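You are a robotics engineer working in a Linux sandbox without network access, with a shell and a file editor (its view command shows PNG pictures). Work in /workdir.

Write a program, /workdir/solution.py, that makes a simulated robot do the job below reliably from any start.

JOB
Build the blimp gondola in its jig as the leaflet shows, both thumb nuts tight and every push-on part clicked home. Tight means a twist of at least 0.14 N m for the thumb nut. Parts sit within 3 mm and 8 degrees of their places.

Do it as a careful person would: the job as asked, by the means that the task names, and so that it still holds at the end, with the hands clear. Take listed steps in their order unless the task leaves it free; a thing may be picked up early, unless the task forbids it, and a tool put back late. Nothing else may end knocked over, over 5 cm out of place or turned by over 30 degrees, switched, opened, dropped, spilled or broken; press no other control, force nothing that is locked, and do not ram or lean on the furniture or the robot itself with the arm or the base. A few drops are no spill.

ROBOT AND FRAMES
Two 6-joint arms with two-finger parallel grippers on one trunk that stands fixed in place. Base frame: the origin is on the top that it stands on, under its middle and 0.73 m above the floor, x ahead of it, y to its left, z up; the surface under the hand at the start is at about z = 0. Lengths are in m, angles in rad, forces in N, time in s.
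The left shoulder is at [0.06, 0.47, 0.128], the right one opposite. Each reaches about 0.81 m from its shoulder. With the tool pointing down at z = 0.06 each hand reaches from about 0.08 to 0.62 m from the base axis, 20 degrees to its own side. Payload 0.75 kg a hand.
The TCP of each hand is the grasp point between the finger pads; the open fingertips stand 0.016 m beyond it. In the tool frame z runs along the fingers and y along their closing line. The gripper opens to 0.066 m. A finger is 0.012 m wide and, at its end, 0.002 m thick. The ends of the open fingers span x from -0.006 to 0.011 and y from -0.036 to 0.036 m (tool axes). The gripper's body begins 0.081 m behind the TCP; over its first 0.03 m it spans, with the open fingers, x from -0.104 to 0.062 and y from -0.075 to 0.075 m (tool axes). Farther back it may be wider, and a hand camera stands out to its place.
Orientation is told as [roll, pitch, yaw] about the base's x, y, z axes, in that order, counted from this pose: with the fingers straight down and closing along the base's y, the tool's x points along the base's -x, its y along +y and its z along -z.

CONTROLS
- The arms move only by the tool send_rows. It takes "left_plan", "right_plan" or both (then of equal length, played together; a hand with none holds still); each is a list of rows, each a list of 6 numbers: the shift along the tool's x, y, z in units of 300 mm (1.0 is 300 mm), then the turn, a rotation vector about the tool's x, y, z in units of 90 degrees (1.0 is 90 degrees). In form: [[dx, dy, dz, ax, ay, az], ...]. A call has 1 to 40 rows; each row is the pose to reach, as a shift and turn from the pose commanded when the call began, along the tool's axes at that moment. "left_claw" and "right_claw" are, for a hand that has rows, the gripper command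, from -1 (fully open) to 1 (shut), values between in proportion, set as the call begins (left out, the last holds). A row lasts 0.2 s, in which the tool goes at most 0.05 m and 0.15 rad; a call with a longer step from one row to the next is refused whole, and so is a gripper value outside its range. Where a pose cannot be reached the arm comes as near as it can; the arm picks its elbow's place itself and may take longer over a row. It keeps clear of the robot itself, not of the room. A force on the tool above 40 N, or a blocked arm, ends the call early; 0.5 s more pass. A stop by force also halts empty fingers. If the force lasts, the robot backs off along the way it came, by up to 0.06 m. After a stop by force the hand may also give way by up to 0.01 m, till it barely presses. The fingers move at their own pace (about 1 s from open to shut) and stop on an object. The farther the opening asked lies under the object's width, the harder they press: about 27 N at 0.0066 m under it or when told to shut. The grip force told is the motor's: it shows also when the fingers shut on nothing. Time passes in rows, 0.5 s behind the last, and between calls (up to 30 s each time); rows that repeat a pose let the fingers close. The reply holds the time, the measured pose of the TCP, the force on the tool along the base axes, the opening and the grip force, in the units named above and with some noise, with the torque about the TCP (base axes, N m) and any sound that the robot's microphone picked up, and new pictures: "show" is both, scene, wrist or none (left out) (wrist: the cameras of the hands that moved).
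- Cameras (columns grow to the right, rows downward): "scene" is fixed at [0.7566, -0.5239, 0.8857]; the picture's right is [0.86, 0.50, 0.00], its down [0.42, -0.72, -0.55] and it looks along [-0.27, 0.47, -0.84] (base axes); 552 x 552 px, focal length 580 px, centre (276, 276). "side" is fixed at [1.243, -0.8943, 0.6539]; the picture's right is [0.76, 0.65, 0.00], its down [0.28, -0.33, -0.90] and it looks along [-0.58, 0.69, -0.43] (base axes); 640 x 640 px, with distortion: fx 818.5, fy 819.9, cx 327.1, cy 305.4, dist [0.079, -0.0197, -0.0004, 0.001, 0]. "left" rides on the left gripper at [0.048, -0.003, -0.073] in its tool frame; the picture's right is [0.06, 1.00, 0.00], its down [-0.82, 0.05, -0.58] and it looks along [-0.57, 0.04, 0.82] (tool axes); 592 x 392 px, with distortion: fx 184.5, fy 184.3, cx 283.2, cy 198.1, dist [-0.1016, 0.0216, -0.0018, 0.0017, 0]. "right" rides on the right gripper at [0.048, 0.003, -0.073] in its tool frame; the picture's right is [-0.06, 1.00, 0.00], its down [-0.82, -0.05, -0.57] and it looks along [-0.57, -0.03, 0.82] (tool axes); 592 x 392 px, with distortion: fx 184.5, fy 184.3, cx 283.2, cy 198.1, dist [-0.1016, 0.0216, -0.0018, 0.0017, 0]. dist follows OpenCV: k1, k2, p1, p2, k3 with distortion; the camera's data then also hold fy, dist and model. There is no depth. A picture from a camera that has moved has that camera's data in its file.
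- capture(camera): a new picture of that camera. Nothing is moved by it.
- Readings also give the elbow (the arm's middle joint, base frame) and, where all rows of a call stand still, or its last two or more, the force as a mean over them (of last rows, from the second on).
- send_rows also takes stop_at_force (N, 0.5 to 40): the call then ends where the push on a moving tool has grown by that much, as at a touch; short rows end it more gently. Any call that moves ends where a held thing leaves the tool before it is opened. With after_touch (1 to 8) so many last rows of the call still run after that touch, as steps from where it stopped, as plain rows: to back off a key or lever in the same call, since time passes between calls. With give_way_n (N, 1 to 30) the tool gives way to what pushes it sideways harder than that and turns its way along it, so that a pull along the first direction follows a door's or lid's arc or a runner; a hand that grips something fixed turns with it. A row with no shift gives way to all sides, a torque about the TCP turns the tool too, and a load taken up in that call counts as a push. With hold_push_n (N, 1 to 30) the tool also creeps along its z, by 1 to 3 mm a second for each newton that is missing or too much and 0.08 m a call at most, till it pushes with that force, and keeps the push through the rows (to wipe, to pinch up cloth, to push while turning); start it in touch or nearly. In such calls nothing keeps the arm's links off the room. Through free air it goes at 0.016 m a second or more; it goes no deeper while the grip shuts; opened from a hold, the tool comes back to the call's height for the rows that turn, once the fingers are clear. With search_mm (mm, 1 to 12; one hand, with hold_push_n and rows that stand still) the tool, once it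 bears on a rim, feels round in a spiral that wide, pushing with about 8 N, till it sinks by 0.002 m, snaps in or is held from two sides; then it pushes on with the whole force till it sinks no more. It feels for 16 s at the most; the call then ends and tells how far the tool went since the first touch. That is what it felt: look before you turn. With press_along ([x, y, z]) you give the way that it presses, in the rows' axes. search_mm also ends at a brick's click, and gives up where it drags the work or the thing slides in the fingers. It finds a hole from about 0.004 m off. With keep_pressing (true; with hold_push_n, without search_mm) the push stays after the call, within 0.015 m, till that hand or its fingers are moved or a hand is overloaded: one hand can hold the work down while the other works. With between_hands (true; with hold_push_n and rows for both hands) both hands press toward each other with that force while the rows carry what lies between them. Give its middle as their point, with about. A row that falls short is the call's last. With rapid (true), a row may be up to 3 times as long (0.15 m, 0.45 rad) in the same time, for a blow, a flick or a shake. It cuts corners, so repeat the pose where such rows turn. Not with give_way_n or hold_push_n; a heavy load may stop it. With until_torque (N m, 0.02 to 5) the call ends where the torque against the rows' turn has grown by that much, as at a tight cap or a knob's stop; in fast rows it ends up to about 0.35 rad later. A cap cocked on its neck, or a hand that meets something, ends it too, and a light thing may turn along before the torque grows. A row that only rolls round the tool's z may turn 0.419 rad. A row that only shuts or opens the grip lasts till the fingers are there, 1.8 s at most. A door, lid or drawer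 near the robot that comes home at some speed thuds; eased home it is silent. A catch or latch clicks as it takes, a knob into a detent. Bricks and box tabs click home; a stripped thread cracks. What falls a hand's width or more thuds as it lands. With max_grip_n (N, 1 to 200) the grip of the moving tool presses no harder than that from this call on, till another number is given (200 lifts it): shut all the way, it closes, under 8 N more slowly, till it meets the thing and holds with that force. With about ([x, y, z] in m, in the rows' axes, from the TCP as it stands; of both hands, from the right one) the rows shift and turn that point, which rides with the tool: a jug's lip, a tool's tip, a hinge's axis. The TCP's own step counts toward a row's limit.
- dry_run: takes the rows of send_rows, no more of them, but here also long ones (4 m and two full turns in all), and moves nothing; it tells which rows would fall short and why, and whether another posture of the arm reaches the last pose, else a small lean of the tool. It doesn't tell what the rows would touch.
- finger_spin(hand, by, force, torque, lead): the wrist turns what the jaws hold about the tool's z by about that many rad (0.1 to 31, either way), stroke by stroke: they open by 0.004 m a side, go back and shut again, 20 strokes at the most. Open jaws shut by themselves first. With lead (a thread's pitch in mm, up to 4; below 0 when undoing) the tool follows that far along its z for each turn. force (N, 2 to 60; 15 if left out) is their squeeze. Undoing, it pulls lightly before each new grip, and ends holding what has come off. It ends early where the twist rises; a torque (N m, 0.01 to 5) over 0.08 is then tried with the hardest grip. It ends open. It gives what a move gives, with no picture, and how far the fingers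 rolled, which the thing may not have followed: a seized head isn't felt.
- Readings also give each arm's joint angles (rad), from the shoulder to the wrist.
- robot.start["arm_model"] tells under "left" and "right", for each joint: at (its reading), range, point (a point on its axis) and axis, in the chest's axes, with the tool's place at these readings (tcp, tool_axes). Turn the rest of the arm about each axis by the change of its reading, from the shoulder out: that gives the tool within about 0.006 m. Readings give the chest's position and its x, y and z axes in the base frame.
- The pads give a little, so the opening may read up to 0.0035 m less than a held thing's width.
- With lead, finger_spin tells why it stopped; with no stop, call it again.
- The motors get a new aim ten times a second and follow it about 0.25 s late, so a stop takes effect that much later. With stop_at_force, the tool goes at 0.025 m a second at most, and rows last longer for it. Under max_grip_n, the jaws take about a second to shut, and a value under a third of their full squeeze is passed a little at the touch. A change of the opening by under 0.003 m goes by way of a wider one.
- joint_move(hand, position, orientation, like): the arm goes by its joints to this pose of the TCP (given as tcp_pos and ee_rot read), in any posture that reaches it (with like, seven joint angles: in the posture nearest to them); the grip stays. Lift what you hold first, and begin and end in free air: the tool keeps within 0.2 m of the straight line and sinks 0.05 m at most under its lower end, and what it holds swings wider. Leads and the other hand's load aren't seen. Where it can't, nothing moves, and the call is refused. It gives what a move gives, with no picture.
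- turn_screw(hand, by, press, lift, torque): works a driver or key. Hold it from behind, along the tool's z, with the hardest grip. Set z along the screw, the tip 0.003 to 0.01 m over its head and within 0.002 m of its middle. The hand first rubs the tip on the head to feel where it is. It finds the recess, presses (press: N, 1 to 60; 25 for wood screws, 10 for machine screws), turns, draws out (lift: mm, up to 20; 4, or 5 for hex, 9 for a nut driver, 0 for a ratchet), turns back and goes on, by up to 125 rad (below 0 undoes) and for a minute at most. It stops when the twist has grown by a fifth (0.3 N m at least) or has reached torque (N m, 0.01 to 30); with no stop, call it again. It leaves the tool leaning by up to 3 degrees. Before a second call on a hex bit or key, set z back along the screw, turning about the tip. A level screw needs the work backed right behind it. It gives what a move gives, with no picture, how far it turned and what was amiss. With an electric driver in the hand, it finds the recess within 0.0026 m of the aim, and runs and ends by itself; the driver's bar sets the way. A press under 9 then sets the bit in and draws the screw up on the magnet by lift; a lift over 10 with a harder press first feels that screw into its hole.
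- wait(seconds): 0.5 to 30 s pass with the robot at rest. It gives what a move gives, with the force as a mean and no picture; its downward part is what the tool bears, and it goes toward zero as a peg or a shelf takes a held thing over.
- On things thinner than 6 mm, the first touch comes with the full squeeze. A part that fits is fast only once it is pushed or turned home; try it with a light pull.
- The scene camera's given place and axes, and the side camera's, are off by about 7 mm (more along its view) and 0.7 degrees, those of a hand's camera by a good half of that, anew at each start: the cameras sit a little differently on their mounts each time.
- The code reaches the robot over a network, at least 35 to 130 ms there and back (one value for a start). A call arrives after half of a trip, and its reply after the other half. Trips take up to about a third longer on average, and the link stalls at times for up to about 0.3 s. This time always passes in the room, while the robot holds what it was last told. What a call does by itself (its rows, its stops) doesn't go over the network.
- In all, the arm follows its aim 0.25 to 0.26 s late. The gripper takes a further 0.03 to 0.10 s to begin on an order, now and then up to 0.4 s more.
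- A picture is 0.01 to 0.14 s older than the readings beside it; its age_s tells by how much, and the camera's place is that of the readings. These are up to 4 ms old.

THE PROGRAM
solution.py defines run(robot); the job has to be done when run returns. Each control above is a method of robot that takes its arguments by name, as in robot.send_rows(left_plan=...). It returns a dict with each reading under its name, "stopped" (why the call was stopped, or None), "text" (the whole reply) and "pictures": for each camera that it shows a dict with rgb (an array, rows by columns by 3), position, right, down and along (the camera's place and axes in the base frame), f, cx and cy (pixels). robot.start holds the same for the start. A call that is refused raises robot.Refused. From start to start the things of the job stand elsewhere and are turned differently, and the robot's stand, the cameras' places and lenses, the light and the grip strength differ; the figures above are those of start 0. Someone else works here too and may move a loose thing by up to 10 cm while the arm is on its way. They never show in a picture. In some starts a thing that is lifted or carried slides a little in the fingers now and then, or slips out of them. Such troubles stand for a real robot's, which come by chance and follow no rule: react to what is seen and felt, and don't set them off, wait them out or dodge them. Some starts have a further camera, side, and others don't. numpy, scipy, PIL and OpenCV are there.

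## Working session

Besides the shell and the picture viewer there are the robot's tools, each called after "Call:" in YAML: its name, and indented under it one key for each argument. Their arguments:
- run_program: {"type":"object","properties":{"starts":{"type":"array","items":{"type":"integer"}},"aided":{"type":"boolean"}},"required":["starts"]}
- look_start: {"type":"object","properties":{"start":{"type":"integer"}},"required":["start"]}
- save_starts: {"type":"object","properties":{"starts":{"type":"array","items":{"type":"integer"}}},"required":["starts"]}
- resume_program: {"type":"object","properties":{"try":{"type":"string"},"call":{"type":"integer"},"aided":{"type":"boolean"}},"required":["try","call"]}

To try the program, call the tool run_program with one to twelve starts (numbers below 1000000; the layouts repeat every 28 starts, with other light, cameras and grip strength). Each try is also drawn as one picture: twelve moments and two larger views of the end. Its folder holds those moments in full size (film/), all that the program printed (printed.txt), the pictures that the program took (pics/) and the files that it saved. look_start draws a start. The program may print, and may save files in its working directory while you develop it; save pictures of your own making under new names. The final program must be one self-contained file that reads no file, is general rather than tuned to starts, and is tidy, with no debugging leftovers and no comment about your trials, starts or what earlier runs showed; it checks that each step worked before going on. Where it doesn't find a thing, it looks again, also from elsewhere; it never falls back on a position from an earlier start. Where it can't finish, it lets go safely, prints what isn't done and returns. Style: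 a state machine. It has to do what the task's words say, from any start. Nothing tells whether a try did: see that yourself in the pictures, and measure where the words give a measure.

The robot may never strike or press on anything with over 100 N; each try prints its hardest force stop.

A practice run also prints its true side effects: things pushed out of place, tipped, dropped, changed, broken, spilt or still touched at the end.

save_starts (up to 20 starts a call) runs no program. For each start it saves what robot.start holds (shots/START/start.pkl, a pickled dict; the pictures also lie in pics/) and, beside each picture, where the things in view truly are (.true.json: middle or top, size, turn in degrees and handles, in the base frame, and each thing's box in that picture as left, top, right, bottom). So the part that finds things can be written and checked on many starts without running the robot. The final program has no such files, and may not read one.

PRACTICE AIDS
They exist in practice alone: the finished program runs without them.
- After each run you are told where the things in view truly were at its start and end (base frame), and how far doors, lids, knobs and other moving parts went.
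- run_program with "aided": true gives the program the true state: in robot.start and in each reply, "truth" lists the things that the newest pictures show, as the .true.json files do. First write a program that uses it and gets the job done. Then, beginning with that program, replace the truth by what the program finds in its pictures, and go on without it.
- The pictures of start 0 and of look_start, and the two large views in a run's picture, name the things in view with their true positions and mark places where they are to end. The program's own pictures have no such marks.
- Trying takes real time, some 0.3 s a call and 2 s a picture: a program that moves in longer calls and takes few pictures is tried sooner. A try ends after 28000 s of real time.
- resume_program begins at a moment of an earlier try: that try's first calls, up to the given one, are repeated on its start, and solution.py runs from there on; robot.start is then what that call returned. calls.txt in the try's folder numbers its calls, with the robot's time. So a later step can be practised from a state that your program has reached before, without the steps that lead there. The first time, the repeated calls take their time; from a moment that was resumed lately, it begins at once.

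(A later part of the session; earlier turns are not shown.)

```bash
cd /workdir; cat src/_head.py src/a_geometry.py src/b_solids.py src/c_shapes.py
```

```text
"""Builds the blimp gondola in its jig."""

import collections
import copy
import itertools

import cv2
import numpy as np
from scipy.optimize import linear_sum_assignment
from scipy.spatial import ConvexHull
from scipy.spatial.transform import Rotation
MM = 0.001
UP = np.array([0.0, 0.0, 1.0])
TOOL_DOWN = np.diag([-1.0, 1.0, -1.0])


def unit(v):
    v = np.asarray(v, float)
    return v / np.maximum(np.linalg.norm(v, axis=-1, keepdims=True), 1e-12)


def wrap(angle):
    return (angle + np.pi) % (2 * np.pi) - np.pi


def turn(vector):
    """Rotation matrix of a rotation vector."""
    return cv2.Rodrigues(np.asarray(vector, float))[0]


def turn_of(matrix):
    """Rotation vector of a rotation matrix."""
    return Rotation.from_matrix(matrix[:3, :3]).as_rotvec()


def rot_x(a):
    c, s = np.cos(a), np.sin(a)
    return np.array([[1, 0, 0], [0, c, -s], [0, s, c]])


def rot_y(a):
    c, s = np.cos(a), np.sin(a)
    return np.array([[c, 0, s], [0, 1, 0], [-s, 0, c]])


def rot_z(a):
    c, s = np.cos(a), np.sin(a)
    return np.array([[c, -s, 0], [s, c, 0], [0, 0, 1]])


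def frame(rotation=None, position=(0, 0, 0)):
    pose = np.eye(4)
    if rotation is not None:
        pose[:3, :3] = rotation
    pose[:3, 3] = position
    return pose


def flat(x, y, yaw=0.0, z=0.0):
    """Pose of something that stands upright."""
    return frame(rot_z(yaw), (x, y, z))


def inverse(pose):
    return frame(pose[:3, :3].T, -pose[:3, :3].T @ pose[:3, 3])


def apply(pose, points):
    return np.asarray(points, float) @ pose[:3, :3].T + pose[:3, 3]


def shifted(pose, shift):
    return frame(pose[:3, :3], pose[:3, 3] + shift)


def raised(pose, height):
    return shifted(pose, UP * height)


def nudged(pose, twist):
    """The pose turned about its own origin and shifted; twist is (turn, shift) in base axes."""
    return frame(turn(twist[:3]) @ pose[:3, :3], pose[:3, 3] + twist[3:])


def twist_between(a, b):
    return np.r_[turn_of(b[:3, :3] @ a[:3, :3].T), b[:3, 3] - a[:3, 3]]


def yaw_of(pose):
    return np.arctan2(pose[1, 0], pose[0, 0])


def tilt_of(pose):
    return np.arccos(np.clip(pose[2, 2], -1, 1))
class Solid:
    """A convex body of one colour, given by its corners in mm, less any convex cuts."""

    def __init__(self, corners, colour=None, cuts=()):
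        corners = np.asarray(corners, float) * MM
        hull = ConvexHull(corners)
        _, first, face = np.unique(np.round(hull.equations * [1e3, 1e3, 1e3, 1e5]) + 0.0, axis=0,
                                   return_index=True, return_inverse=True)
        face = face.ravel()
        self.normals, self.offsets = hull.equations[first, :3], hull.equations[first, 3]
        self.corners = corners[hull.vertices]
        self.colour, self.cuts = colour, list(cuts)
        self.centre = (corners.min(0) + corners.max(0)) / 2
        self.radius = np.linalg.norm(corners - self.centre, axis=1).max()
        rows = []
        for i, others in enumerate(hull.neighbors):
            for k, j in enumerate(others):
                if j > i and face[i] != face[j]:
                    a, b = corners[np.delete(hull.simplices[i], k)]
                    count = max(1, round(np.linalg.norm(b - a) / 0.002))
                    for share in (np.arange(count) + 0.5) / count:
                        rows.append(np.r_[a + (b - a) * share, unit(b - a),
                                          self.normals[face[i]], self.normals[face[j]]])
        self.edges = np.array(rows)

    def span(self, origin, rays, shrink):
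        """Where each ray enters and leaves the uncut body, and through which faces."""
        slope = rays @ self.normals.T
        slope[np.abs(slope) < 1e-9] = 1e-9
        reach = -(self.normals @ origin + self.offsets + shrink) / slope
        near, far = np.where(slope < 0, reach, -np.inf), np.where(slope > 0, reach, np.inf)
        i, j, rows = near.argmax(1), far.argmin(1), np.arange(len(rays))
        return near[rows, i], far[rows, j], i, j

    def hit(self, origin, rays):
        """Distance and surface normal at which each ray meets the body."""
        near, far, face, _ = self.span(origin, rays, 3e-5)
        normal = self.normals[face]
        for cut in self.cuts:
            start, end, _, face = cut.span(origin, rays, -3e-5)
            inside = (start <= near) & (near < end)
            near = np.where(inside, end, near)
            normal[inside] = -cut.normals[face[inside]]
        return np.where((near < far) & (near > 0), near, np.inf), normal


def box(xs, ys, zs, colour=None, cuts=()):
    return Solid(list(itertools.product(xs, ys, zs)), colour, cuts)


def lathe(profile, colour=None, at=(0, 0), cuts=()):
    """A round body about a vertical axis from (radius, height) pairs."""
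    sides = 24 if max(r for r, _ in profile) < 15 else 48
    angles = np.arange(sides) * 2 * np.pi / sides
    grow = 2 / (1 + np.cos(np.pi / sides))
    return Solid([(at[0] + r * grow * np.cos(a), at[1] + r * grow * np.sin(a), z)
                  for r, z in profile for a in angles], colour, cuts)


def rod(radius, zs, colour=None, at=(0, 0), cuts=()):
    return lathe([(radius, z) for z in zs], colour, at, cuts)


class Shape:
    """Solids that make up one thing, with points along all their edges."""

    def __init__(self, *solids):
        self.solids = solids
        bodies = [(body, body is not solid) for solid in solids for body in [solid] + solid.cuts]
        edges = np.vstack([body.edges for body, _ in bodies])
        self.points, self.tangents, self.side_a, self.side_b = np.hsplit(edges, 4)
        self.hollow = np.concatenate([np.full(len(body.edges), cut) for body, cut in bodies])
        self.sharp = (self.side_a * self.side_b).sum(1) < 0.8
        corners = np.vstack([solid.corners for solid in solids])
        self.low, self.high = corners.min(0), corners.max(0)
        self.centre = (self.low + self.high) / 2
        self.radius = np.linalg.norm(corners - self.centre, axis=1).max()

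    def gap(self, points):
        """How far points lie beside the thing, seen from above."""
        return np.min([np.linalg.norm(np.maximum(np.maximum(solid.corners.min(0) - points, points - solid.corners.max(0)), 0)[..., :2], axis=-1)
                       for solid in self.solids], 0)

    def outline(self, eye):
        """Indices of the edge points that may show as an edge from this place."""
        sight = eye - self.points
        a, b = (self.side_a * sight).sum(1) > 0, (self.side_b * sight).sum(1) > 0
        return np.flatnonzero(np.where(self.hollow, self.sharp, (a != b) | (self.sharp & a)))
COLOURS = {
    "mat": (85, 120, 92), "unknown": (90, 90, 90), "paper": (135, 135, 138), "wood": (175, 145, 108),
    "white": (205, 205, 212), "black": (48, 48, 56), "steel": (135, 135, 138), "orange": (225, 115, 40),
    "yellow": (225, 200, 45), "brass": (120, 100, 30), "purple": (95, 55, 165), "board": (28, 105, 62),
    "green": (32, 130, 72), "red": (170, 42, 42), "pink": (215, 95, 170), "blue": (35, 90, 190),
    "grey": (115, 120, 140),
}
SIDES = (-1, 1)


def pod(colour):
    return Shape(rod(12, (0, 14), colour), rod(9, (14, 31), colour), rod(7.5, (31, 31.5), "steel"),
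                 rod(2, (31.5, 41), "steel"))


def propeller(colour):
    rim = [(6 * np.sin(a), 14.5 + 9 * np.cos(a), skin) for a in np.arange(16) * np.pi / 8 for skin in (-0.5, 0.5)]
    blade = rim @ rot_y(0.35).T + [0, 0, 5]
    return Shape(lathe([(7, 0), (7, 15), (6.3, 18), (4.4, 20.5), (1.5, 22)], colour),
                 *[Solid(blade * [s, s, 1], colour) for s in SIDES])


def fin(root):
    return Solid([(x, y, root + z) for x, z in ((-15, 0), (15, 0), (-33, 52), (-14, 52)) for y in (-3, 3)], "red")


def finger(side):
    """A finger in the tool's axes, with its tip's inner face at y = 0."""
    def slab(*levels):
        return Solid([(x, side * y, z) for z, xs, ys in levels for x in xs for y in ys], "unknown")

    return Shape(slab((16.5, (-3, 7.7), (-0.3, 2)), (-28, (-19, 21), (3.5, 22))),
                 slab((-24, (-18, 22), (3.3, 19)), (-32, (-24, 29), (4, 25)), (-44, (-29, 30), (5, 28)),
                      (-66, (-21, 24), (7, 28))))


STAND = box((-28, 28), (-25, 25), (0, 18), "wood")
SHAPES = {
    "jig": Shape(
        box((-120, 120), (-50, 50), (0, 8), "wood"), box((24, 56), (-115, 115), (0, 8), "wood"),
        Solid([(x, y, z) for x, y in ((104, -22), (104, 22), (118, 0)) for z in (8, 8.2)], "orange"),
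        *[box((29, 51), (s * 89, s * 111), (8, 30), "wood") for s in SIDES],
        *[box(xs, (s * 29, s * 37), (8, 18), "wood") for s in SIDES for xs in ((-89, -59), (59, 89))],
        *[box(xs, (s * 20, s * 29), (8, 18), "wood") for s in SIDES for xs in ((-89, -81), (81, 89))],
        *[rod(4, (8, 9.5), "steel", (e * 108, s * 40)) for s in SIDES for e in SIDES]),
    "hull": Shape(
        box((-80, 80), (-28, 28), (0, 30), "white", [
            box((-55.5, 7.5), (-17.5, 17.5), (20, 30)), box((33.6, 46.4), (-28, 28), (22, 30)),
            *[rod(7.3, (16, 30), at=(66, s * 13)) for s in SIDES]]),
        box((-116, -80), (-12, 12), (0, 24), "white", [box((-111, -88), (-3, 3), (10, 24))]),
        box((80, 106), (-15, 15), (0, 18), "orange"), box((90, 98), (-4, 4), (18, 26), "black"),
        *[rod(2.5, (30, 57), "steel", (x, 0)) for x in (-66, 18)]),
    "battery": Shape(box((-30.4, 30.4), (-16.4, 16.4), (0, 20), "purple"), box((-13.5, 13.5), (-14, 14), (20, 20.1), "white")),
    "slug": Shape(lathe([(6, 0), (7, 1), (7, 29), (6, 30)], "brass")),
    "spacer": Shape(rod(7, (0, 16), "black", cuts=[rod(3.2, (0, 16))])),
    "nut": Shape(rod(11, (0, 12), "yellow", cuts=[rod(3, (0, 12))])),
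    "board": Shape(
        box((-54, 54), (-25, 25), (0, 2), "board", [rod(3.5, (0, 2), at=(s * 42, 0)) for s in SIDES]),
        *[box((-26, 26), (s * 20, s * 25), (2, 9), "black") for s in SIDES],
        box((12, 16), (-8, 8), (2, 10), "blue"), box((-16, -12), (-8, 8), (2, 10), "pink"),
        box((-52, -44), (14, 23), (2, 5), "white"), box((44, 52), (-23, -14), (2, 5), "steel"),
        *[box((e * x, e * (x + 2.5)), (s * 16, s * 20), (2, 2.6), "black")
          for x in (30.75, 35.75) for s in SIDES for e in SIDES]),
    "boom": Shape(
        box((-6, 6), (-88, 88), (0, 12), "black"),
        *[box((-9, 9), (s * 29, s * 34), (0, 14), "black") for s in SIDES],
        box((-12, 12), (88, 112), (0, 12), "red"), box((-12, 12), (-112, -88), (0, 12), "green"),
        *[rod(4, (12, 22), "steel", (0, s * 100)) for s in SIDES]),
    "duct": Shape(rod(29, (0, 27), "white", cuts=[rod(27, (0, 27))]),
                  rod(13, (0, 8), "white", cuts=[rod(9.4, (0, 8))])),
    "red pod": pod("red"), "green pod": pod("green"),
    "orange propeller": propeller("orange"), "black propeller": propeller("black"),
    "gyro": Shape(box((-8, 8), (-13, 13), (0, 22), "pink")),
    "radio": Shape(box((-8, 8), (-13, 13), (0, 22), "blue")),
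    "camera": Shape(box((-10, 10), (-12, 12), (0, 26), "grey"),
                    Solid([(x, 7 * np.cos(a), 17 + 7 * np.sin(a)) for x in (10, 16)
                           for a in np.arange(24) * np.pi / 12], "black")),
    "fin": Shape(fin(0)), "stand": Shape(STAND), "fin in stand": Shape(STAND, fin(18)),
    "leaflet": Shape(Solid([(x - back, y, z) for x, z in ((0, 0), (-132, 272)) for y in (-212, 212) for back in (0, 3)], "paper")),
}
FINGERS = [finger(side) for side in SIDES]
```

```bash
cd /workdir; cat src/d_vision.py src/e_kinematics.py
```

```text
def tint(rgb):
    """Brightness and two colour ratios on a log scale, so that differences don't depend on the light."""
    r, g, b = np.moveaxis(np.log(np.asarray(rgb, np.float32) + 12), -1, 0)
    return np.stack([(r + g + b) * (0.55 / 3), r - g, b - g], -1)


PALETTE = list(COLOURS)
TINTS = tint([COLOURS[name] for name in PALETTE])


class View:
    """One picture with its lens."""

    def __init__(self, picture):
        self.rgb = np.asarray(picture["rgb"], np.float32)
        self.size = np.array(self.rgb.shape[1::-1])
        self.focal = np.array([picture["f"], picture.get("fy", picture["f"])], float)
        self.middle = np.array([picture["cx"], picture["cy"]], float) - 0.5
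        self.dist = np.array(picture.get("dist", np.zeros(5)), float)
        u, _, vt = np.linalg.svd(np.array([picture["right"], picture["down"], picture["along"]], float).T)
        self.told = frame(u @ vt, picture["position"])
        self.softened, self.off_mat = {}, None

    def project(self, camera, points):
        local = (points - camera[:3, 3]) @ camera[:3, :3]
        depth = np.maximum(local[..., 2], 1e-4)
        x, y = local[..., 0] / depth, local[..., 1] / depth
        k1, k2, p1, p2, k3 = self.dist
        r2 = np.minimum(x * x + y * y, 9.0 if self.focal[0] < 300 else 1.0)
        gain = 1 + r2 * (k1 + r2 * (k2 + r2 * k3))
        return np.stack([x * gain + 2 * p1 * x * y + p2 * (r2 + 2 * x * x),
                         y * gain + 2 * p2 * x * y + p1 * (r2 + 2 * y * y)], -1) * self.focal + self.middle

    def slopes(self, camera, points):
        """Pixels, and pixels per metre along each base axis."""
        pixels = self.project(camera, points[:, None] + np.vstack([np.zeros(3), np.eye(3) * 1e-5]))
        return pixels[:, 0], (pixels[:, 1:] - pixels[:, :1]) / 1e-5

    def rays(self, camera, pixels):
        lens = np.array([[self.focal[0], 0, self.middle[0]], [0, self.focal[1], self.middle[1]], [0, 0, 1]])
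        plain = cv2.undistortPointsIter(np.asarray(pixels, float).reshape(-1, 1, 2), lens, self.dist,
                                        None, None, (3, 40, 1e-6)).reshape(-1, 2)
        return unit(np.c_[plain, np.ones(len(plain))] @ camera[:3, :3].T)

    def inside(self, pixels, margin=0):
        return ((pixels >= margin) & (pixels <= self.size - 1 - margin)).all(-1)

    def tints(self, blur):
        if blur not in self.softened:
            self.softened[blur] = tint(cv2.GaussianBlur(self.rgb, (0, 0), blur))
        return self.softened[blur]


def sample(image, pixels):
    """Values of an image at a two-dimensional array of pixel places."""
    return cv2.remap(image, pixels.astype(np.float32), None, cv2.INTER_LINEAR, borderMode=cv2.BORDER_REPLICATE)


def cast(bodies, eye, rays):
    """Distance, normal, colour and body of what each ray meets first; the table is body -1."""
    depth = np.where(rays[:, 2] < -1e-3, -eye[2] / np.minimum(rays[:, 2], -1e-3), 9.0)
    normal = np.tile(UP, (len(rays), 1))
    colour, owner = np.zeros(len(rays), int), np.full(len(rays), -1)

    def toward(centre, radius, directions):
        along = directions @ centre
        return np.flatnonzero((centre @ centre - along * along < radius * radius) & (along > -radius))

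    for index, (shape, pose) in enumerate(bodies):
        near = toward(apply(pose, shape.centre) - eye, shape.radius, rays)
        if not len(near):
            continue
        origin, local = (eye - pose[:3, 3]) @ pose[:3, :3], rays[near] @ pose[:3, :3]
        for solid in shape.solids:
            some = toward(solid.centre - origin, solid.radius, local)
            if len(some):
                reach, facing = solid.hit(origin, local[some])
                first = reach < depth[near[some]]
                rows = near[some[first]]
                depth[rows], normal[rows] = reach[first], facing[first] @ pose[:3, :3].T
                colour[rows], owner[rows] = PALETTE.index(solid.colour), index
    return depth, normal, colour, owner


class Edges:
    """Points on the edges that some of the bodies should show in a view, with the contrast to expect."""

    def __init__(self, view, camera, bodies, wanted, spacing=4.0, gap=1.2):
        eye = camera[:3, 3]
        rows = [np.zeros((0, 11))]
        for index in wanted:
            shape, pose = bodies[index]
            some = shape.outline((eye - pose[:3, 3]) @ pose[:3, :3])
            rows.append(np.c_[np.full(len(some), index), some, shape.points[some],
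                              apply(pose, shape.points[some]), shape.tangents[some] @ pose[:3, :3].T])
        rows = np.vstack(rows)
        rows = rows[view.inside(view.project(camera, rows[:, 5:8]), 5)]
        pixels, slopes = view.slopes(camera, rows[:, 5:8])
        along = unit(np.einsum("nij,ni->nj", slopes, rows[:, 8:]))
        across = np.c_[-along[:, 1], along[:, 0]]
        sight = rows[:, 5:8] - eye
        aside = unit(np.cross(rows[:, 8:], sight))
        aside *= (gap / (np.einsum("nij,ni,nj->n", slopes, aside, across) + 1e-9))[:, None]
        cell = np.c_[np.floor(pixels / spacing), np.floor(np.arctan2(*along.T) % np.pi / 0.8), rows[:, 0],
                     np.floor(np.linalg.norm(sight, axis=1) / 0.02)]
        keep = np.unique(cell @ [1, 1e3, 1e6, 1e7, 1e9], return_index=True)[1]
        depth = cast(bodies, eye, unit(sight[keep]))[0]
        keep = keep[depth > np.linalg.norm(sight[keep], axis=1) - 0.0007]
        both = cast(bodies, eye, unit(np.vstack([sight[keep] - aside[keep], sight[keep] + aside[keep]])))
        depth, normal, colour, owner = (values.reshape(2, len(keep), *values.shape[1:]) for values in both)
        step = np.abs(np.einsum("ni,ni->n", normal[0], unit(sight[keep] + aside[keep]) * depth[1][:, None]
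                                - unit(sight[keep] - aside[keep]) * depth[0][:, None]))
        real = (colour[0] != colour[1]) | ((normal[0] * normal[1]).sum(1) < 0.85) | (step > 0.002)
        real &= (owner == rows[keep, 0]).any(0) & (colour != PALETTE.index("unknown")).all(0)
        keep = keep[real]
        self.body, self.number = rows[keep, 0].astype(int), rows[keep, 1].astype(int)
        self.local, self.pixels, self.across = rows[keep, 2:5], pixels[keep], across[keep]
        self.colours = colour[:, real].T
        self.contrast = TINTS[self.colours[:, 1]] - TINTS[self.colours[:, 0]]
        self.clear = (np.linalg.norm(self.contrast, axis=1) > 0.2) & (self.colours != PALETTE.index("steel")).all(1)

    def __len__(self):
        return len(self.body)

    def places(self, poses):
        """The points in the base frame, given the pose of each body."""
        poses = np.asarray(poses)[self.body]
        return np.einsum("nij,nj->ni", poses[:, :3, :3], self.local) + poses[:, :3, 3]


def likeness(change, contrast):
    """1 where a change of tint is the expected one, 0 where there is none, below 0 where it is reversed."""
    return 2 * (change * contrast).sum(-1) / ((change ** 2).sum(-1) + (contrast ** 2).sum(-1) + 1e-6)


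def agreement(view, edges, pixels, blur, rows):
    """How well the picture shows the expected contrast at each of several sets of pixel places."""
    image, reach = view.tints(blur), edges.across[rows] * (0.8 + blur)
    return likeness(sample(image, pixels + reach) - sample(image, pixels - reach), edges.contrast[rows])


def find_edges(view, edges, pixels, reach, rows=slice(None)):
    """Offset across each edge at which the picture shows it, and how surely (0 to 1)."""
    steps = np.arange(-reach - 2, reach + 2.01, 0.5)
    across = edges.across[rows, None]
    line, along = pixels[:, None] + steps[:, None] * across, across[..., ::-1] * [1, -1]
    profile = sum(sample(view.rgb, line + k * along) for k in (-1.0, 0.0, 1.0)) / 3
    tints = tint(profile)
    change = tints[:, 8:] - tints[:, :-8]
    size = (change ** 2).sum(-1)
    quality = np.where(edges.clear[rows, None], np.maximum(likeness(change, edges.contrast[rows, None]), 0),
                       0.5 * size / (size + 0.01))
    rise = unit(profile[:, 8:] - profile[:, :-8])
    rate = profile[:, 3:] - profile[:, :-3]
    rate = (rate[:, 1:] + rate[:, :-1]) / 2
    before, at, after = (np.einsum("nsc,nsc->ns", rate[:, k:k + rise.shape[1]], rise) for k in (1, 2, 3))
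    offsets = steps[4:-4] + 0.25 * np.clip((before - after) / np.minimum(before - 2 * at + after, -1e-9), -1, 1)
    crisp = np.linalg.norm(profile[:, 6:-2] - profile[:, 2:-6], axis=-1)
    quality = quality * ((at >= before) & (at > after)) * crisp ** 2 / (crisp ** 2 + 64)
    best = (quality * np.exp(-0.7 * (offsets / reach) ** 2)).argmax(1)
    each = np.arange(len(best))
    return offsets[each, best], quality[each, best]
HANDS = ("left", "right")
SHOULDERS = {"left": np.array([0.06, 0.47, 0.128]), "right": np.array([0.06, -0.47, 0.128])}
UPPER_ARM = np.array([0.0595, 0.0, 0.3])
FOREARM, HAND_LENGTH = 0.3, 0.1998
ELBOW_BEND = np.arctan2(UPPER_ARM[0], UPPER_ARM[2])
JOINT_LOW = np.array([-2.2, -1.7, 0.52, -2.2, 0.25, -2.95])
JOINT_HIGH = np.array([2.2, 1.17, 2.75, 2.2, 2.1, 2.95])


def joints_in(reply, hand):
    """The six joint angles, counted the same way for both arms."""
    sign = -1 if hand == "left" else 1
    return np.delete(reply[hand + "_joint angles"], 2) * [sign, 1, 1, sign, 1, sign]


def tool_in(reply, hand):
    return frame(Rotation.from_euler("xyz", reply[hand + "_ee_rot"]).as_matrix() @ TOOL_DOWN, reply[hand + "_tcp_pos"])


def links(hand, joints):
    """Elbow, wrist and tool pose at these joint angles."""
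    upper = rot_z(joints[0]) @ rot_y(joints[1])
    lower = upper @ rot_y(joints[2])
    tool = lower @ rot_z(joints[3]) @ rot_y(joints[4]) @ rot_z(joints[5])
    elbow = SHOULDERS[hand] + upper @ UPPER_ARM
    wrist = elbow + lower[:, 2] * FOREARM
    return elbow, wrist, frame(tool, wrist + tool[:, 2] * HAND_LENGTH)


def forward(hand, joints):
    return links(hand, joints)[2]


def solve(hand, poses):
    """Joint angles for one or many tool poses; beyond reach, those of the stretched arm."""
    x, y, z = np.moveaxis(poses[..., :3, 3] - poses[..., :3, 2] * HAND_LENGTH - SHOULDERS[hand], -1, 0)
    upper, far = np.linalg.norm(UPPER_ARM), x * x + y * y + z * z
    bend = np.arccos(np.clip((far - upper ** 2 - FOREARM ** 2) / (2 * upper * FOREARM), -1, 1))
    swing = np.arctan2(y, x)
    rise = np.arctan2(np.hypot(x, y), z) - np.arctan2(FOREARM * np.sin(bend), upper + FOREARM * np.cos(bend))
    c, s, cp, sp = np.cos(swing), np.sin(swing), np.cos(rise + bend), np.sin(rise + bend)
    lower = np.stack([np.stack(row, -1) for row in ((c * cp, s * cp, -sp), (-s, c, 0 * c), (c * sp, s * sp, cp))], -2)
    m = lower @ poses[..., :3, :3]
    return np.stack([swing, rise - ELBOW_BEND, bend + ELBOW_BEND, np.arctan2(m[..., 1, 2], m[..., 0, 2]),
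                     np.arccos(np.clip(m[..., 2, 2], -1, 1)), np.arctan2(m[..., 2, 1], -m[..., 2, 0])], -1)


def within_limits(joints):
    return ((joints > JOINT_LOW) & (joints < JOINT_HIGH)).all(-1)


def aimed(position, heading, lean):
    """Tool pose whose fingers lean from straight down toward the heading, which the camera then faces too."""
    return frame(rot_z(heading) @ rot_y(-lean) @ TOOL_DOWN, position)


def rows_between(hand, start, end, step=0.045, swing=0.135):
    """Joint angles from start to end, close enough together to be played as rows."""
    count = 1
    while True:
        joints = np.linspace(start, end, count + 1)
        poses = [forward(hand, q) for q in joints]
        sizes = np.linalg.norm([twist_between(a, b).reshape(2, 3) for a, b in zip(poses, poses[1:])], axis=2)
        excess = (sizes.max(0) / [swing, step]).max()
        if excess <= 1:
            return list(joints[1:])
        count = max(count + 1, int(count * excess))
```

```bash
cd /workdir; cat src/g_world.py src/h_space.py
```

```text
OFFSETS, FLEX, BASE, WANDER, MOUNT = slice(0, 6), slice(6, 9), slice(9, 15), slice(15, 21), slice(21, 27)
ARM_DOUBT = np.r_[0.012, 0.015, 0.015, 0.035, 0.035, 0.04, 0.01, 0.015, 0.03, [0.004] * 3, 0.005, 0.005, 0.003,
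                  [0.0015] * 3, [0.0004] * 3, [0.005] * 3, [0.003] * 3]
SCENE_DOUBT = np.r_[[0.012] * 3, [0.01] * 3]
MODEL_DOUBT = np.r_[[0.001] * 3, [0.00012] * 3]


def base_shift(hand, errors):
    return nudged(frame(None, SHOULDERS[hand]), errors[BASE]) @ frame(None, -SHOULDERS[hand])


def corrected(hand, joints, read, errors):
    """Where a tool truly is that reads like this."""
    elbow, wrist, tool = links(hand, joints)
    out = np.array([np.cos(joints[0]), np.sin(joints[0]), 0])
    levers = np.array([wrist - SHOULDERS[hand], wrist - elbow, tool[:3, 3] - wrist]) @ out
    bent = joints + errors[OFFSETS]
    bent[[1, 2, 4]] += errors[FLEX] * levers
    return nudged(base_shift(hand, errors) @ forward(hand, bent) @ inverse(tool) @ read, errors[WANDER])


def carried(offset):
    """Turns a twist about one point into the same motion about a point this far from it."""
    matrix = np.eye(6)
    matrix[3:, :3] = np.cross(offset, np.eye(3))
    return matrix


def settle(view, edges, rows, places, rates, camera, pivot, doubt, twist):
    """Lets a guessed twist of one thing settle on the edges near by: its merit, the twist, and what the edges tell."""
    prior = np.linalg.inv(doubt)
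    for reach in (3.0, 2.0):
        start = twist
        pixels = view.project(camera, places + np.cross(start[:3], places - pivot) + start[3:])
        offsets, quality = find_edges(view, edges, pixels, reach, rows)
        for scale in (reach / 2, 0.7):
            weights = quality / (1 + ((offsets - rates @ (twist - start)) / scale) ** 2) ** 2
            weighted = rates.T * weights * min(1.0, 60 / len(rows))
            twist = np.linalg.solve(prior + weighted @ rates, weighted @ (offsets + rates @ start))
    return weights.mean() - 0.004 * twist @ prior @ twist, twist, weighted @ rates


class Thing:
    """A thing on the table, in the gondola or in a hand; in a hand its pose counts from the tool."""

    def __init__(self, kind, pose=None):
        self.kind, self.shape = kind, SHAPES[kind]
        self.pose, self.hand, self.fitted = pose, None, False


class World:
    """A Kalman filter over the errors of arms and cameras and the poses of all things, fed by edges in pictures."""

    def __init__(self, start):
        self.reading = start
        self.errors = {"left": np.zeros(27), "right": np.zeros(27), "scene": np.zeros(6)}
        self.slots = {"left": slice(0, 27), "right": slice(27, 54), "scene": slice(54, 60)}
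        self.covariance = np.diag(np.r_[ARM_DOUBT, ARM_DOUBT, SCENE_DOUBT] ** 2)
        self.things, self.leaflet = [], None

    def note(self, reply):
        """Takes in new readings; the small error that no model explains is forgotten as an arm moves on."""
        for hand in HANDS:
            kept = np.exp(-np.linalg.norm(joints_in(reply, hand) - joints_in(self.reading, hand)))
            rows = np.arange(len(self.covariance))[self.slots[hand]][WANDER]
            self.errors[hand][WANDER] *= kept
            self.covariance[rows] *= kept
            self.covariance[:, rows] *= kept
            self.covariance[rows, rows] += (1 - kept ** 2) * ARM_DOUBT[WANDER] ** 2
        self.reading = reply

    def put(self, thing, pose, doubt, hand=None, link=np.zeros((6, 0))):
        """Gives a thing a new pose; the link tells how it moves with the other entries of the filter."""
        if thing not in self.slots:
            self.slots[thing] = slice(len(self.covariance), len(self.covariance) + 6)
            self.covariance = np.pad(self.covariance, (0, 6))
        if thing not in self.things:
            self.things.append(thing)
        slot, link = self.slots[thing], np.pad(link, ((0, 0), (0, len(self.covariance) - link.shape[1])))
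        shared = link @ self.covariance
        self.covariance[slot], self.covariance[:, slot] = shared, shared.T
        self.covariance[slot, slot] = shared @ link.T + doubt
        thing.pose, thing.hand = pose, hand

    def put_on(self, thing, pose, doubt, base):
        link = np.zeros((6, len(self.covariance)))
        link[:, self.slots[base]] = carried(pose[:3, 3] - base.pose[:3, 3])
        self.put(thing, pose, doubt, link=link)

    def forget(self, thing):
        slot = self.slots.pop(thing)
        self.things.remove(thing)
        self.covariance = np.delete(np.delete(self.covariance, slot, 0), slot, 1)
        self.slots = {key: rows if rows.start < slot.start else slice(rows.start - 6, rows.stop - 6)
                      for key, rows in self.slots.items()}

    def at(self, reading):
        """The world as it is known now, with the arms as they stood at an earlier reading."""
        earlier = copy.copy(self)
        earlier.reading = reading
        return earlier

    def spot(self, thing, pose, source, view):
        """Puts a thing on the table where a camera saw it, so that it shares that camera's error."""
        camera, of_camera = self.sensitivity(source, lambda change: self.camera(source, view, change))
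        sight, turns = pose[:3, 3] - camera[:3, 3], period(thing.kind) > 0
        level = np.diag([0.0, 0, turns, 1, 1, 1])
        level[3:, 5] -= sight / sight[2]
        self.put(thing, pose, flat_doubt(0.003, 0.06 * turns), link=level @ carried(sight) @ of_camera)

    def loosen(self, thing, doubt):
        self.covariance[self.slots[thing], self.slots[thing]] += doubt

    def tool(self, hand, change=0.0):
        return corrected(hand, joints_in(self.reading, hand), tool_in(self.reading, hand), self.errors[hand] + change)

    def camera(self, source, view, change=0.0):
        errors = self.errors[source] + change
        if source == "scene":
            return nudged(view.told, errors)
        return self.tool(source, change) @ nudged(inverse(tool_in(self.reading, source)) @ view.told, errors[MOUNT])

    def where(self, thing):
        return thing.pose if thing.hand is None else self.tool(thing.hand) @ thing.pose

    def joints_for(self, hand, poses):
        """The joint readings at which the tool truly has these poses."""
        return solve(hand, inverse(base_shift(hand, self.errors[hand])) @ poses) - self.errors[hand][OFFSETS]

    def screens(self, source):
        """What else hides things from a camera: the leaflet and a hand's own fingers."""
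        bodies = [] if self.leaflet is None else [(SHAPES["leaflet"], self.leaflet)]
        if source in HANDS:
            tool, half = self.tool(source), self.reading[source + "_grip_width"] / 2
            bodies += [(shape, tool @ frame(None, (0, side * half, 0))) for shape, side in zip(FINGERS, SIDES)]
        return bodies

    def bodies(self, source, without=None):
        return [(thing.shape, self.where(thing)) for thing in self.things if thing is not without] + self.screens(source)

    def sensitivity(self, source, pose_at):
        """How a pose turns and shifts with each entry of the filter."""
        matrix, steps = np.zeros((6, len(self.covariance))), np.eye(len(self.errors[source])) * 1e-5
        pose = pose_at(0.0)
        matrix[:, self.slots[source]] = np.transpose([twist_between(pose, pose_at(step)) for step in steps]) / 1e-5
        return pose, matrix

    def relations(self, source, view):
        """For each thing, how it seems to move before the camera with each entry of the filter."""
        camera, of_camera = self.sensitivity(source, lambda change: self.camera(source, view, change))
        matrices = []
        for thing in self.things:
            origin = self.where(thing)[:3, 3]
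            matrix = -carried(origin - camera[:3, 3]) @ of_camera
            if thing.hand is None:
                matrix[:, self.slots[thing]] += np.eye(6)
            else:
                tool, of_tool = self.sensitivity(thing.hand, lambda change: self.tool(thing.hand, change))
                matrix += carried(origin - tool[:3, 3]) @ of_tool
                matrix[:, self.slots[thing]] += np.kron(np.eye(2), tool[:3, :3])
            matrices.append(matrix)
        return matrices

    def advance(self, change):
        for source in self.errors:
            self.errors[source] += change[self.slots[source]]
        for thing in self.things:
            thing.pose = nudged(thing.pose, change[self.slots[thing]])

    def edges(self, source, view):
        """The expected edges, their places, and how far each moves across itself with a twist of its thing."""
        camera, bodies = self.camera(source, view), self.bodies(source)
        edges = Edges(view, camera, bodies, range(len(self.things)), spacing=3.0 if source == "scene" else 4.0)
        poses = np.array([pose for _, pose in bodies])
        points = edges.places(poses)
        across = np.einsum("nij,nj->ni", view.slopes(camera, points)[1], edges.across)
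        return edges, points, np.c_[np.cross(points - poses[edges.body, :3, 3], across), across]

    def align(self, source, view, relations):
        """Searches widely for each thing whose place in the picture is unsure, the largest first."""
        camera, (edges, points, rates) = self.camera(source, view), self.edges(source, view)
        change, covariance = np.zeros(len(self.covariance)), self.covariance
        counts = np.bincount(edges.body[edges.clear], minlength=len(self.things))
        for index in np.argsort(-counts)[:np.count_nonzero(counts >= 8)]:
            rows, relation = np.flatnonzero(edges.body == index), relations[index]
            rows = rows[::1 + len(rows) // 400]
            doubt, pose = relation @ covariance @ relation.T, self.where(self.things[index])
            if np.einsum("ni,ij,nj->", rates[rows], doubt, rates[rows]) > 0.5 * len(rows):
                moved, clear = nudged(pose, relation @ change), edges.clear[rows]
                places, pivot = apply(moved @ inverse(pose), points[rows]), moved[:3, 3]
                guesses = [np.zeros(6)] + [best_twist(view, edges, rows[clear], places[clear], camera, pivot, wide * doubt, 500)[0]
                                           for wide in (1.0, 4.0)]
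                score, twist, information = max((settle(view, edges, rows, places, rates[rows], camera, pivot, doubt, guess)
                                                 for guess in guesses), key=lambda fit: fit[0])
                if score > 0.15:
                    gain = covariance @ relation.T @ np.linalg.inv(np.eye(6) + information @ doubt)
                    change = change + gain @ (information + np.linalg.inv(doubt)) @ twist
                    covariance = covariance - gain @ information @ relation @ covariance
        return change

    def observe(self, source, view):
        """Corrects everything by one picture and tells how well each thing in it agrees with its expected edges."""
        relations = self.relations(source, view)
        total = self.align(source, view, relations)
        self.advance(total)
        unity, scores = np.eye(len(total)), {}
        for reach in (3.0, 2.0):
            edges, _, rates = self.edges(source, view)
            if not len(edges):
                return {}
            offsets, quality = find_edges(view, edges, edges.pixels, reach)
            groups = {index: np.flatnonzero(edges.body == index) for index in np.unique(edges.body)}
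            step = np.zeros(len(total))
            for scale in (reach / 2, reach / 3, 0.6):
                information, pull, scores = np.zeros_like(unity), np.zeros(len(total)), {}
                for index, rows in groups.items():
                    thing, relation, clear = self.things[index], relations[index], edges.clear[rows]
                    weights = quality[rows] / (1 + ((offsets[rows] - rates[rows] @ (relation @ step)) / scale) ** 2) ** 2
                    if clear.sum() >= 8:
                        scores[thing] = weights[clear].mean()
                    if scores.get(thing, weights.mean() * 2) > 0.15:
                        weighted = rates[rows].T * weights / 0.5 ** 2
                        soften = np.linalg.inv(np.eye(6) + weighted @ rates[rows] * MODEL_DOUBT ** 2)
                        information += relation.T @ (soften @ weighted @ rates[rows]) @ relation
                        pull += relation.T @ (soften @ weighted @ offsets[rows])
                system = unity + self.covariance @ information
                step = np.linalg.solve(system, self.covariance @ pull - total)
            self.advance(step)
            total += step
        covariance = np.linalg.solve(system, self.covariance)
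        self.covariance = (covariance + covariance.T) / 2
        return scores
MAP_ORIGIN, MAP_SIZE = np.array([-0.02, -0.62]), (1280, 880)
MARGINS = (1.5, 4, 7, 11, 16)
LINK_GAPS = (0.006, 0.014, 0.024)
# Balls that fill the links: 0 for the upper arm or 1 for the forearm, then x, y, z and radius.
LINK_BALLS = np.array([(link, x, side * y, z, radius) for side in SIDES for link, x, y, z, radius in
                       [(0, 0, 10, z, 15) for z in range(100, 281, 20)] + [(0, x, 20, 300, 22) for x in (0, 25, 50)]
                       + [(1, 0, np.interp(z, (50, 120), (28, 12)), z, np.interp(z, (50, 120), (22, 15))) for z in range(0, 200, 20)]
                       + [(1, 0, 15, z, 25) for z in range(210, 301, 22)]]) * [1, MM, MM, MM, MM]
HEADROOM = np.array([0.001, 0.003, 0.006])


def hand_points(opening):
    """Points on the hand in the tool's axes, and for each a grade of how much room it needs."""
    rows = []
    for z, back, front, inner, outer in ((16, -3, 8, 0, 2), (9, -5, 10, 0.6, 4), (1, -8, 12, 1.2, 8), (-8, -11, 15, 2, 12),
                                         (-18, -15, 19, 3, 17), (-30, -22, 26, 4, 23), (-44, -29, 30, 5, 27)):
        rows += [(x, side * (opening / MM / 2 + y), z, int(z < 0)) for side in SIDES for y in (inner, outer)
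                 for x in np.linspace(back, front, 3 if z > 0 else 4)]
    rows += [(x, y, z, 2) for x, z in ((-22, -60), (0, -60), (22, -60)) for y in range(-80, 81, 16)]
    rows += [(x, y, z, 2) for x, z in ((40, -72), (62, -72), (62, -95)) for y in (-10, 0, 10)]
    rows += [(x, y, z, 2) for x, z in ((-50, -85), (-80, -82), (-107, -88), (-112, -130)) for y in (-24, -8, 8, 24)]
    rows += [(x, y, z, 2) for x in (-35, 35) for y in (-45, 0, 45) for z in (-100, -140, -190)]
    rows = np.array(rows)
    return rows[:, :3] * MM, rows[:, 3].astype(int)


def arm_points(hand, joints):
    """The middles of the balls that fill upper arm and forearm, for many postures at once."""
    link, x, y, z, _ = LINK_BALLS.T
    swing, upper = joints[:, :1], joints[:, 1:2]
    angle = upper + link * joints[:, 2:3]
    out = np.cos(angle) * x + np.sin(angle) * z + link * (np.cos(upper) * UPPER_ARM[0] + np.sin(upper) * UPPER_ARM[2])
    up = np.cos(angle) * z - np.sin(angle) * x + link * (np.cos(upper) * UPPER_ARM[2] - np.sin(upper) * UPPER_ARM[0])
    return SHOULDERS[hand] + np.dstack([np.cos(swing) * out - np.sin(swing) * y, np.sin(swing) * out + np.cos(swing) * y, up])


def map_cells(points):
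    return np.round((points[..., :2] - MAP_ORIGIN) / MM).astype(np.int32)


class Space:
    """The height in mm of everything on the table, widened by several margins."""

    def __init__(self, bodies, leaflet, clutter, widest=0.0):
        heights, self.to_sheet = clutter.copy(), inverse(leaflet @ frame(rot_y(-0.452)))
        for back in range(0, 260, 4):
            corners = [(-x * MM, y, 0) for x in (back - 4, back + 4) for y in (-0.217, 0.217)]
            self.draw(heights, apply(leaflet, corners), min(2.07 * back + 8, 280, 620 - 2.3 * back))
        wall = np.clip(widest + 0.075, 0.615, 0.655)
        for near, far, top in ((wall, 1.0, 900), (-0.51, -1.0, 260)):
            self.draw(heights, np.array(list(itertools.product((0.2, 1.0), (near, far)))), top)
        for shape, pose in bodies:
            for solid in shape.solids:
                corners = apply(pose, solid.corners)
                self.draw(heights, corners, corners[:, 2].max() / MM, [apply(pose, cut.corners) for cut in solid.cuts])
        self.heights, layers, done = heights, [], 0
        for margin in MARGINS:
            heights = grown(heights, int(margin) - done)
            layers.append(heights)
            done = int(margin)
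        self.layers = np.array(layers)

    @staticmethod
    def draw(heights, corners, top, cuts=()):
        cells = np.clip(map_cells(corners), 0, np.array(MAP_SIZE[::-1]) - 1)
        x, y, width, height = cv2.boundingRect(cells)
        patch = np.zeros((height, width), np.int16)
        cv2.fillConvexPoly(patch, cv2.convexHull(cells - [x, y]).astype(np.int32), round(top))
        for cut in cuts:
            cv2.fillConvexPoly(patch, cv2.convexHull(map_cells(cut) - [x, y]).astype(np.int32), round(cut[:, 2].min() / MM))
        np.maximum(heights[y:y + height, x:x + width], patch, out=heights[y:y + height, x:x + width])

    def room(self, points, grades):
        """For each set of points 0 if it touches something, up to 3 if it has room to spare."""
        cells = np.clip(map_cells(points), 0, np.array(MAP_SIZE[::-1]) - 1)
        lowest = (points[..., 2] - HEADROOM[grades]) / MM
        return sum((lowest > self.layers[grades + spare, cells[..., 1], cells[..., 0]]).all(-1) for spare in range(3))

    def room_for(self, hand, joints, tools, points, grades):
        """The same for an arm in many postures, with these points riding on its tool."""
        arm = apply(self.to_sheet, arm_points(hand, joints))
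        gap = (np.linalg.norm(arm - np.clip(arm, [0, -0.212, 0], [0, 0.212, 0.302]), axis=2) - LINK_BALLS[:, 4]).min(1)
        riding = np.einsum("nij,pj->npi", tools[:, :3, :3], points) + tools[:, None, :3, 3]
        return np.minimum(self.room(riding, grades), np.digitize(gap, LINK_GAPS))
```

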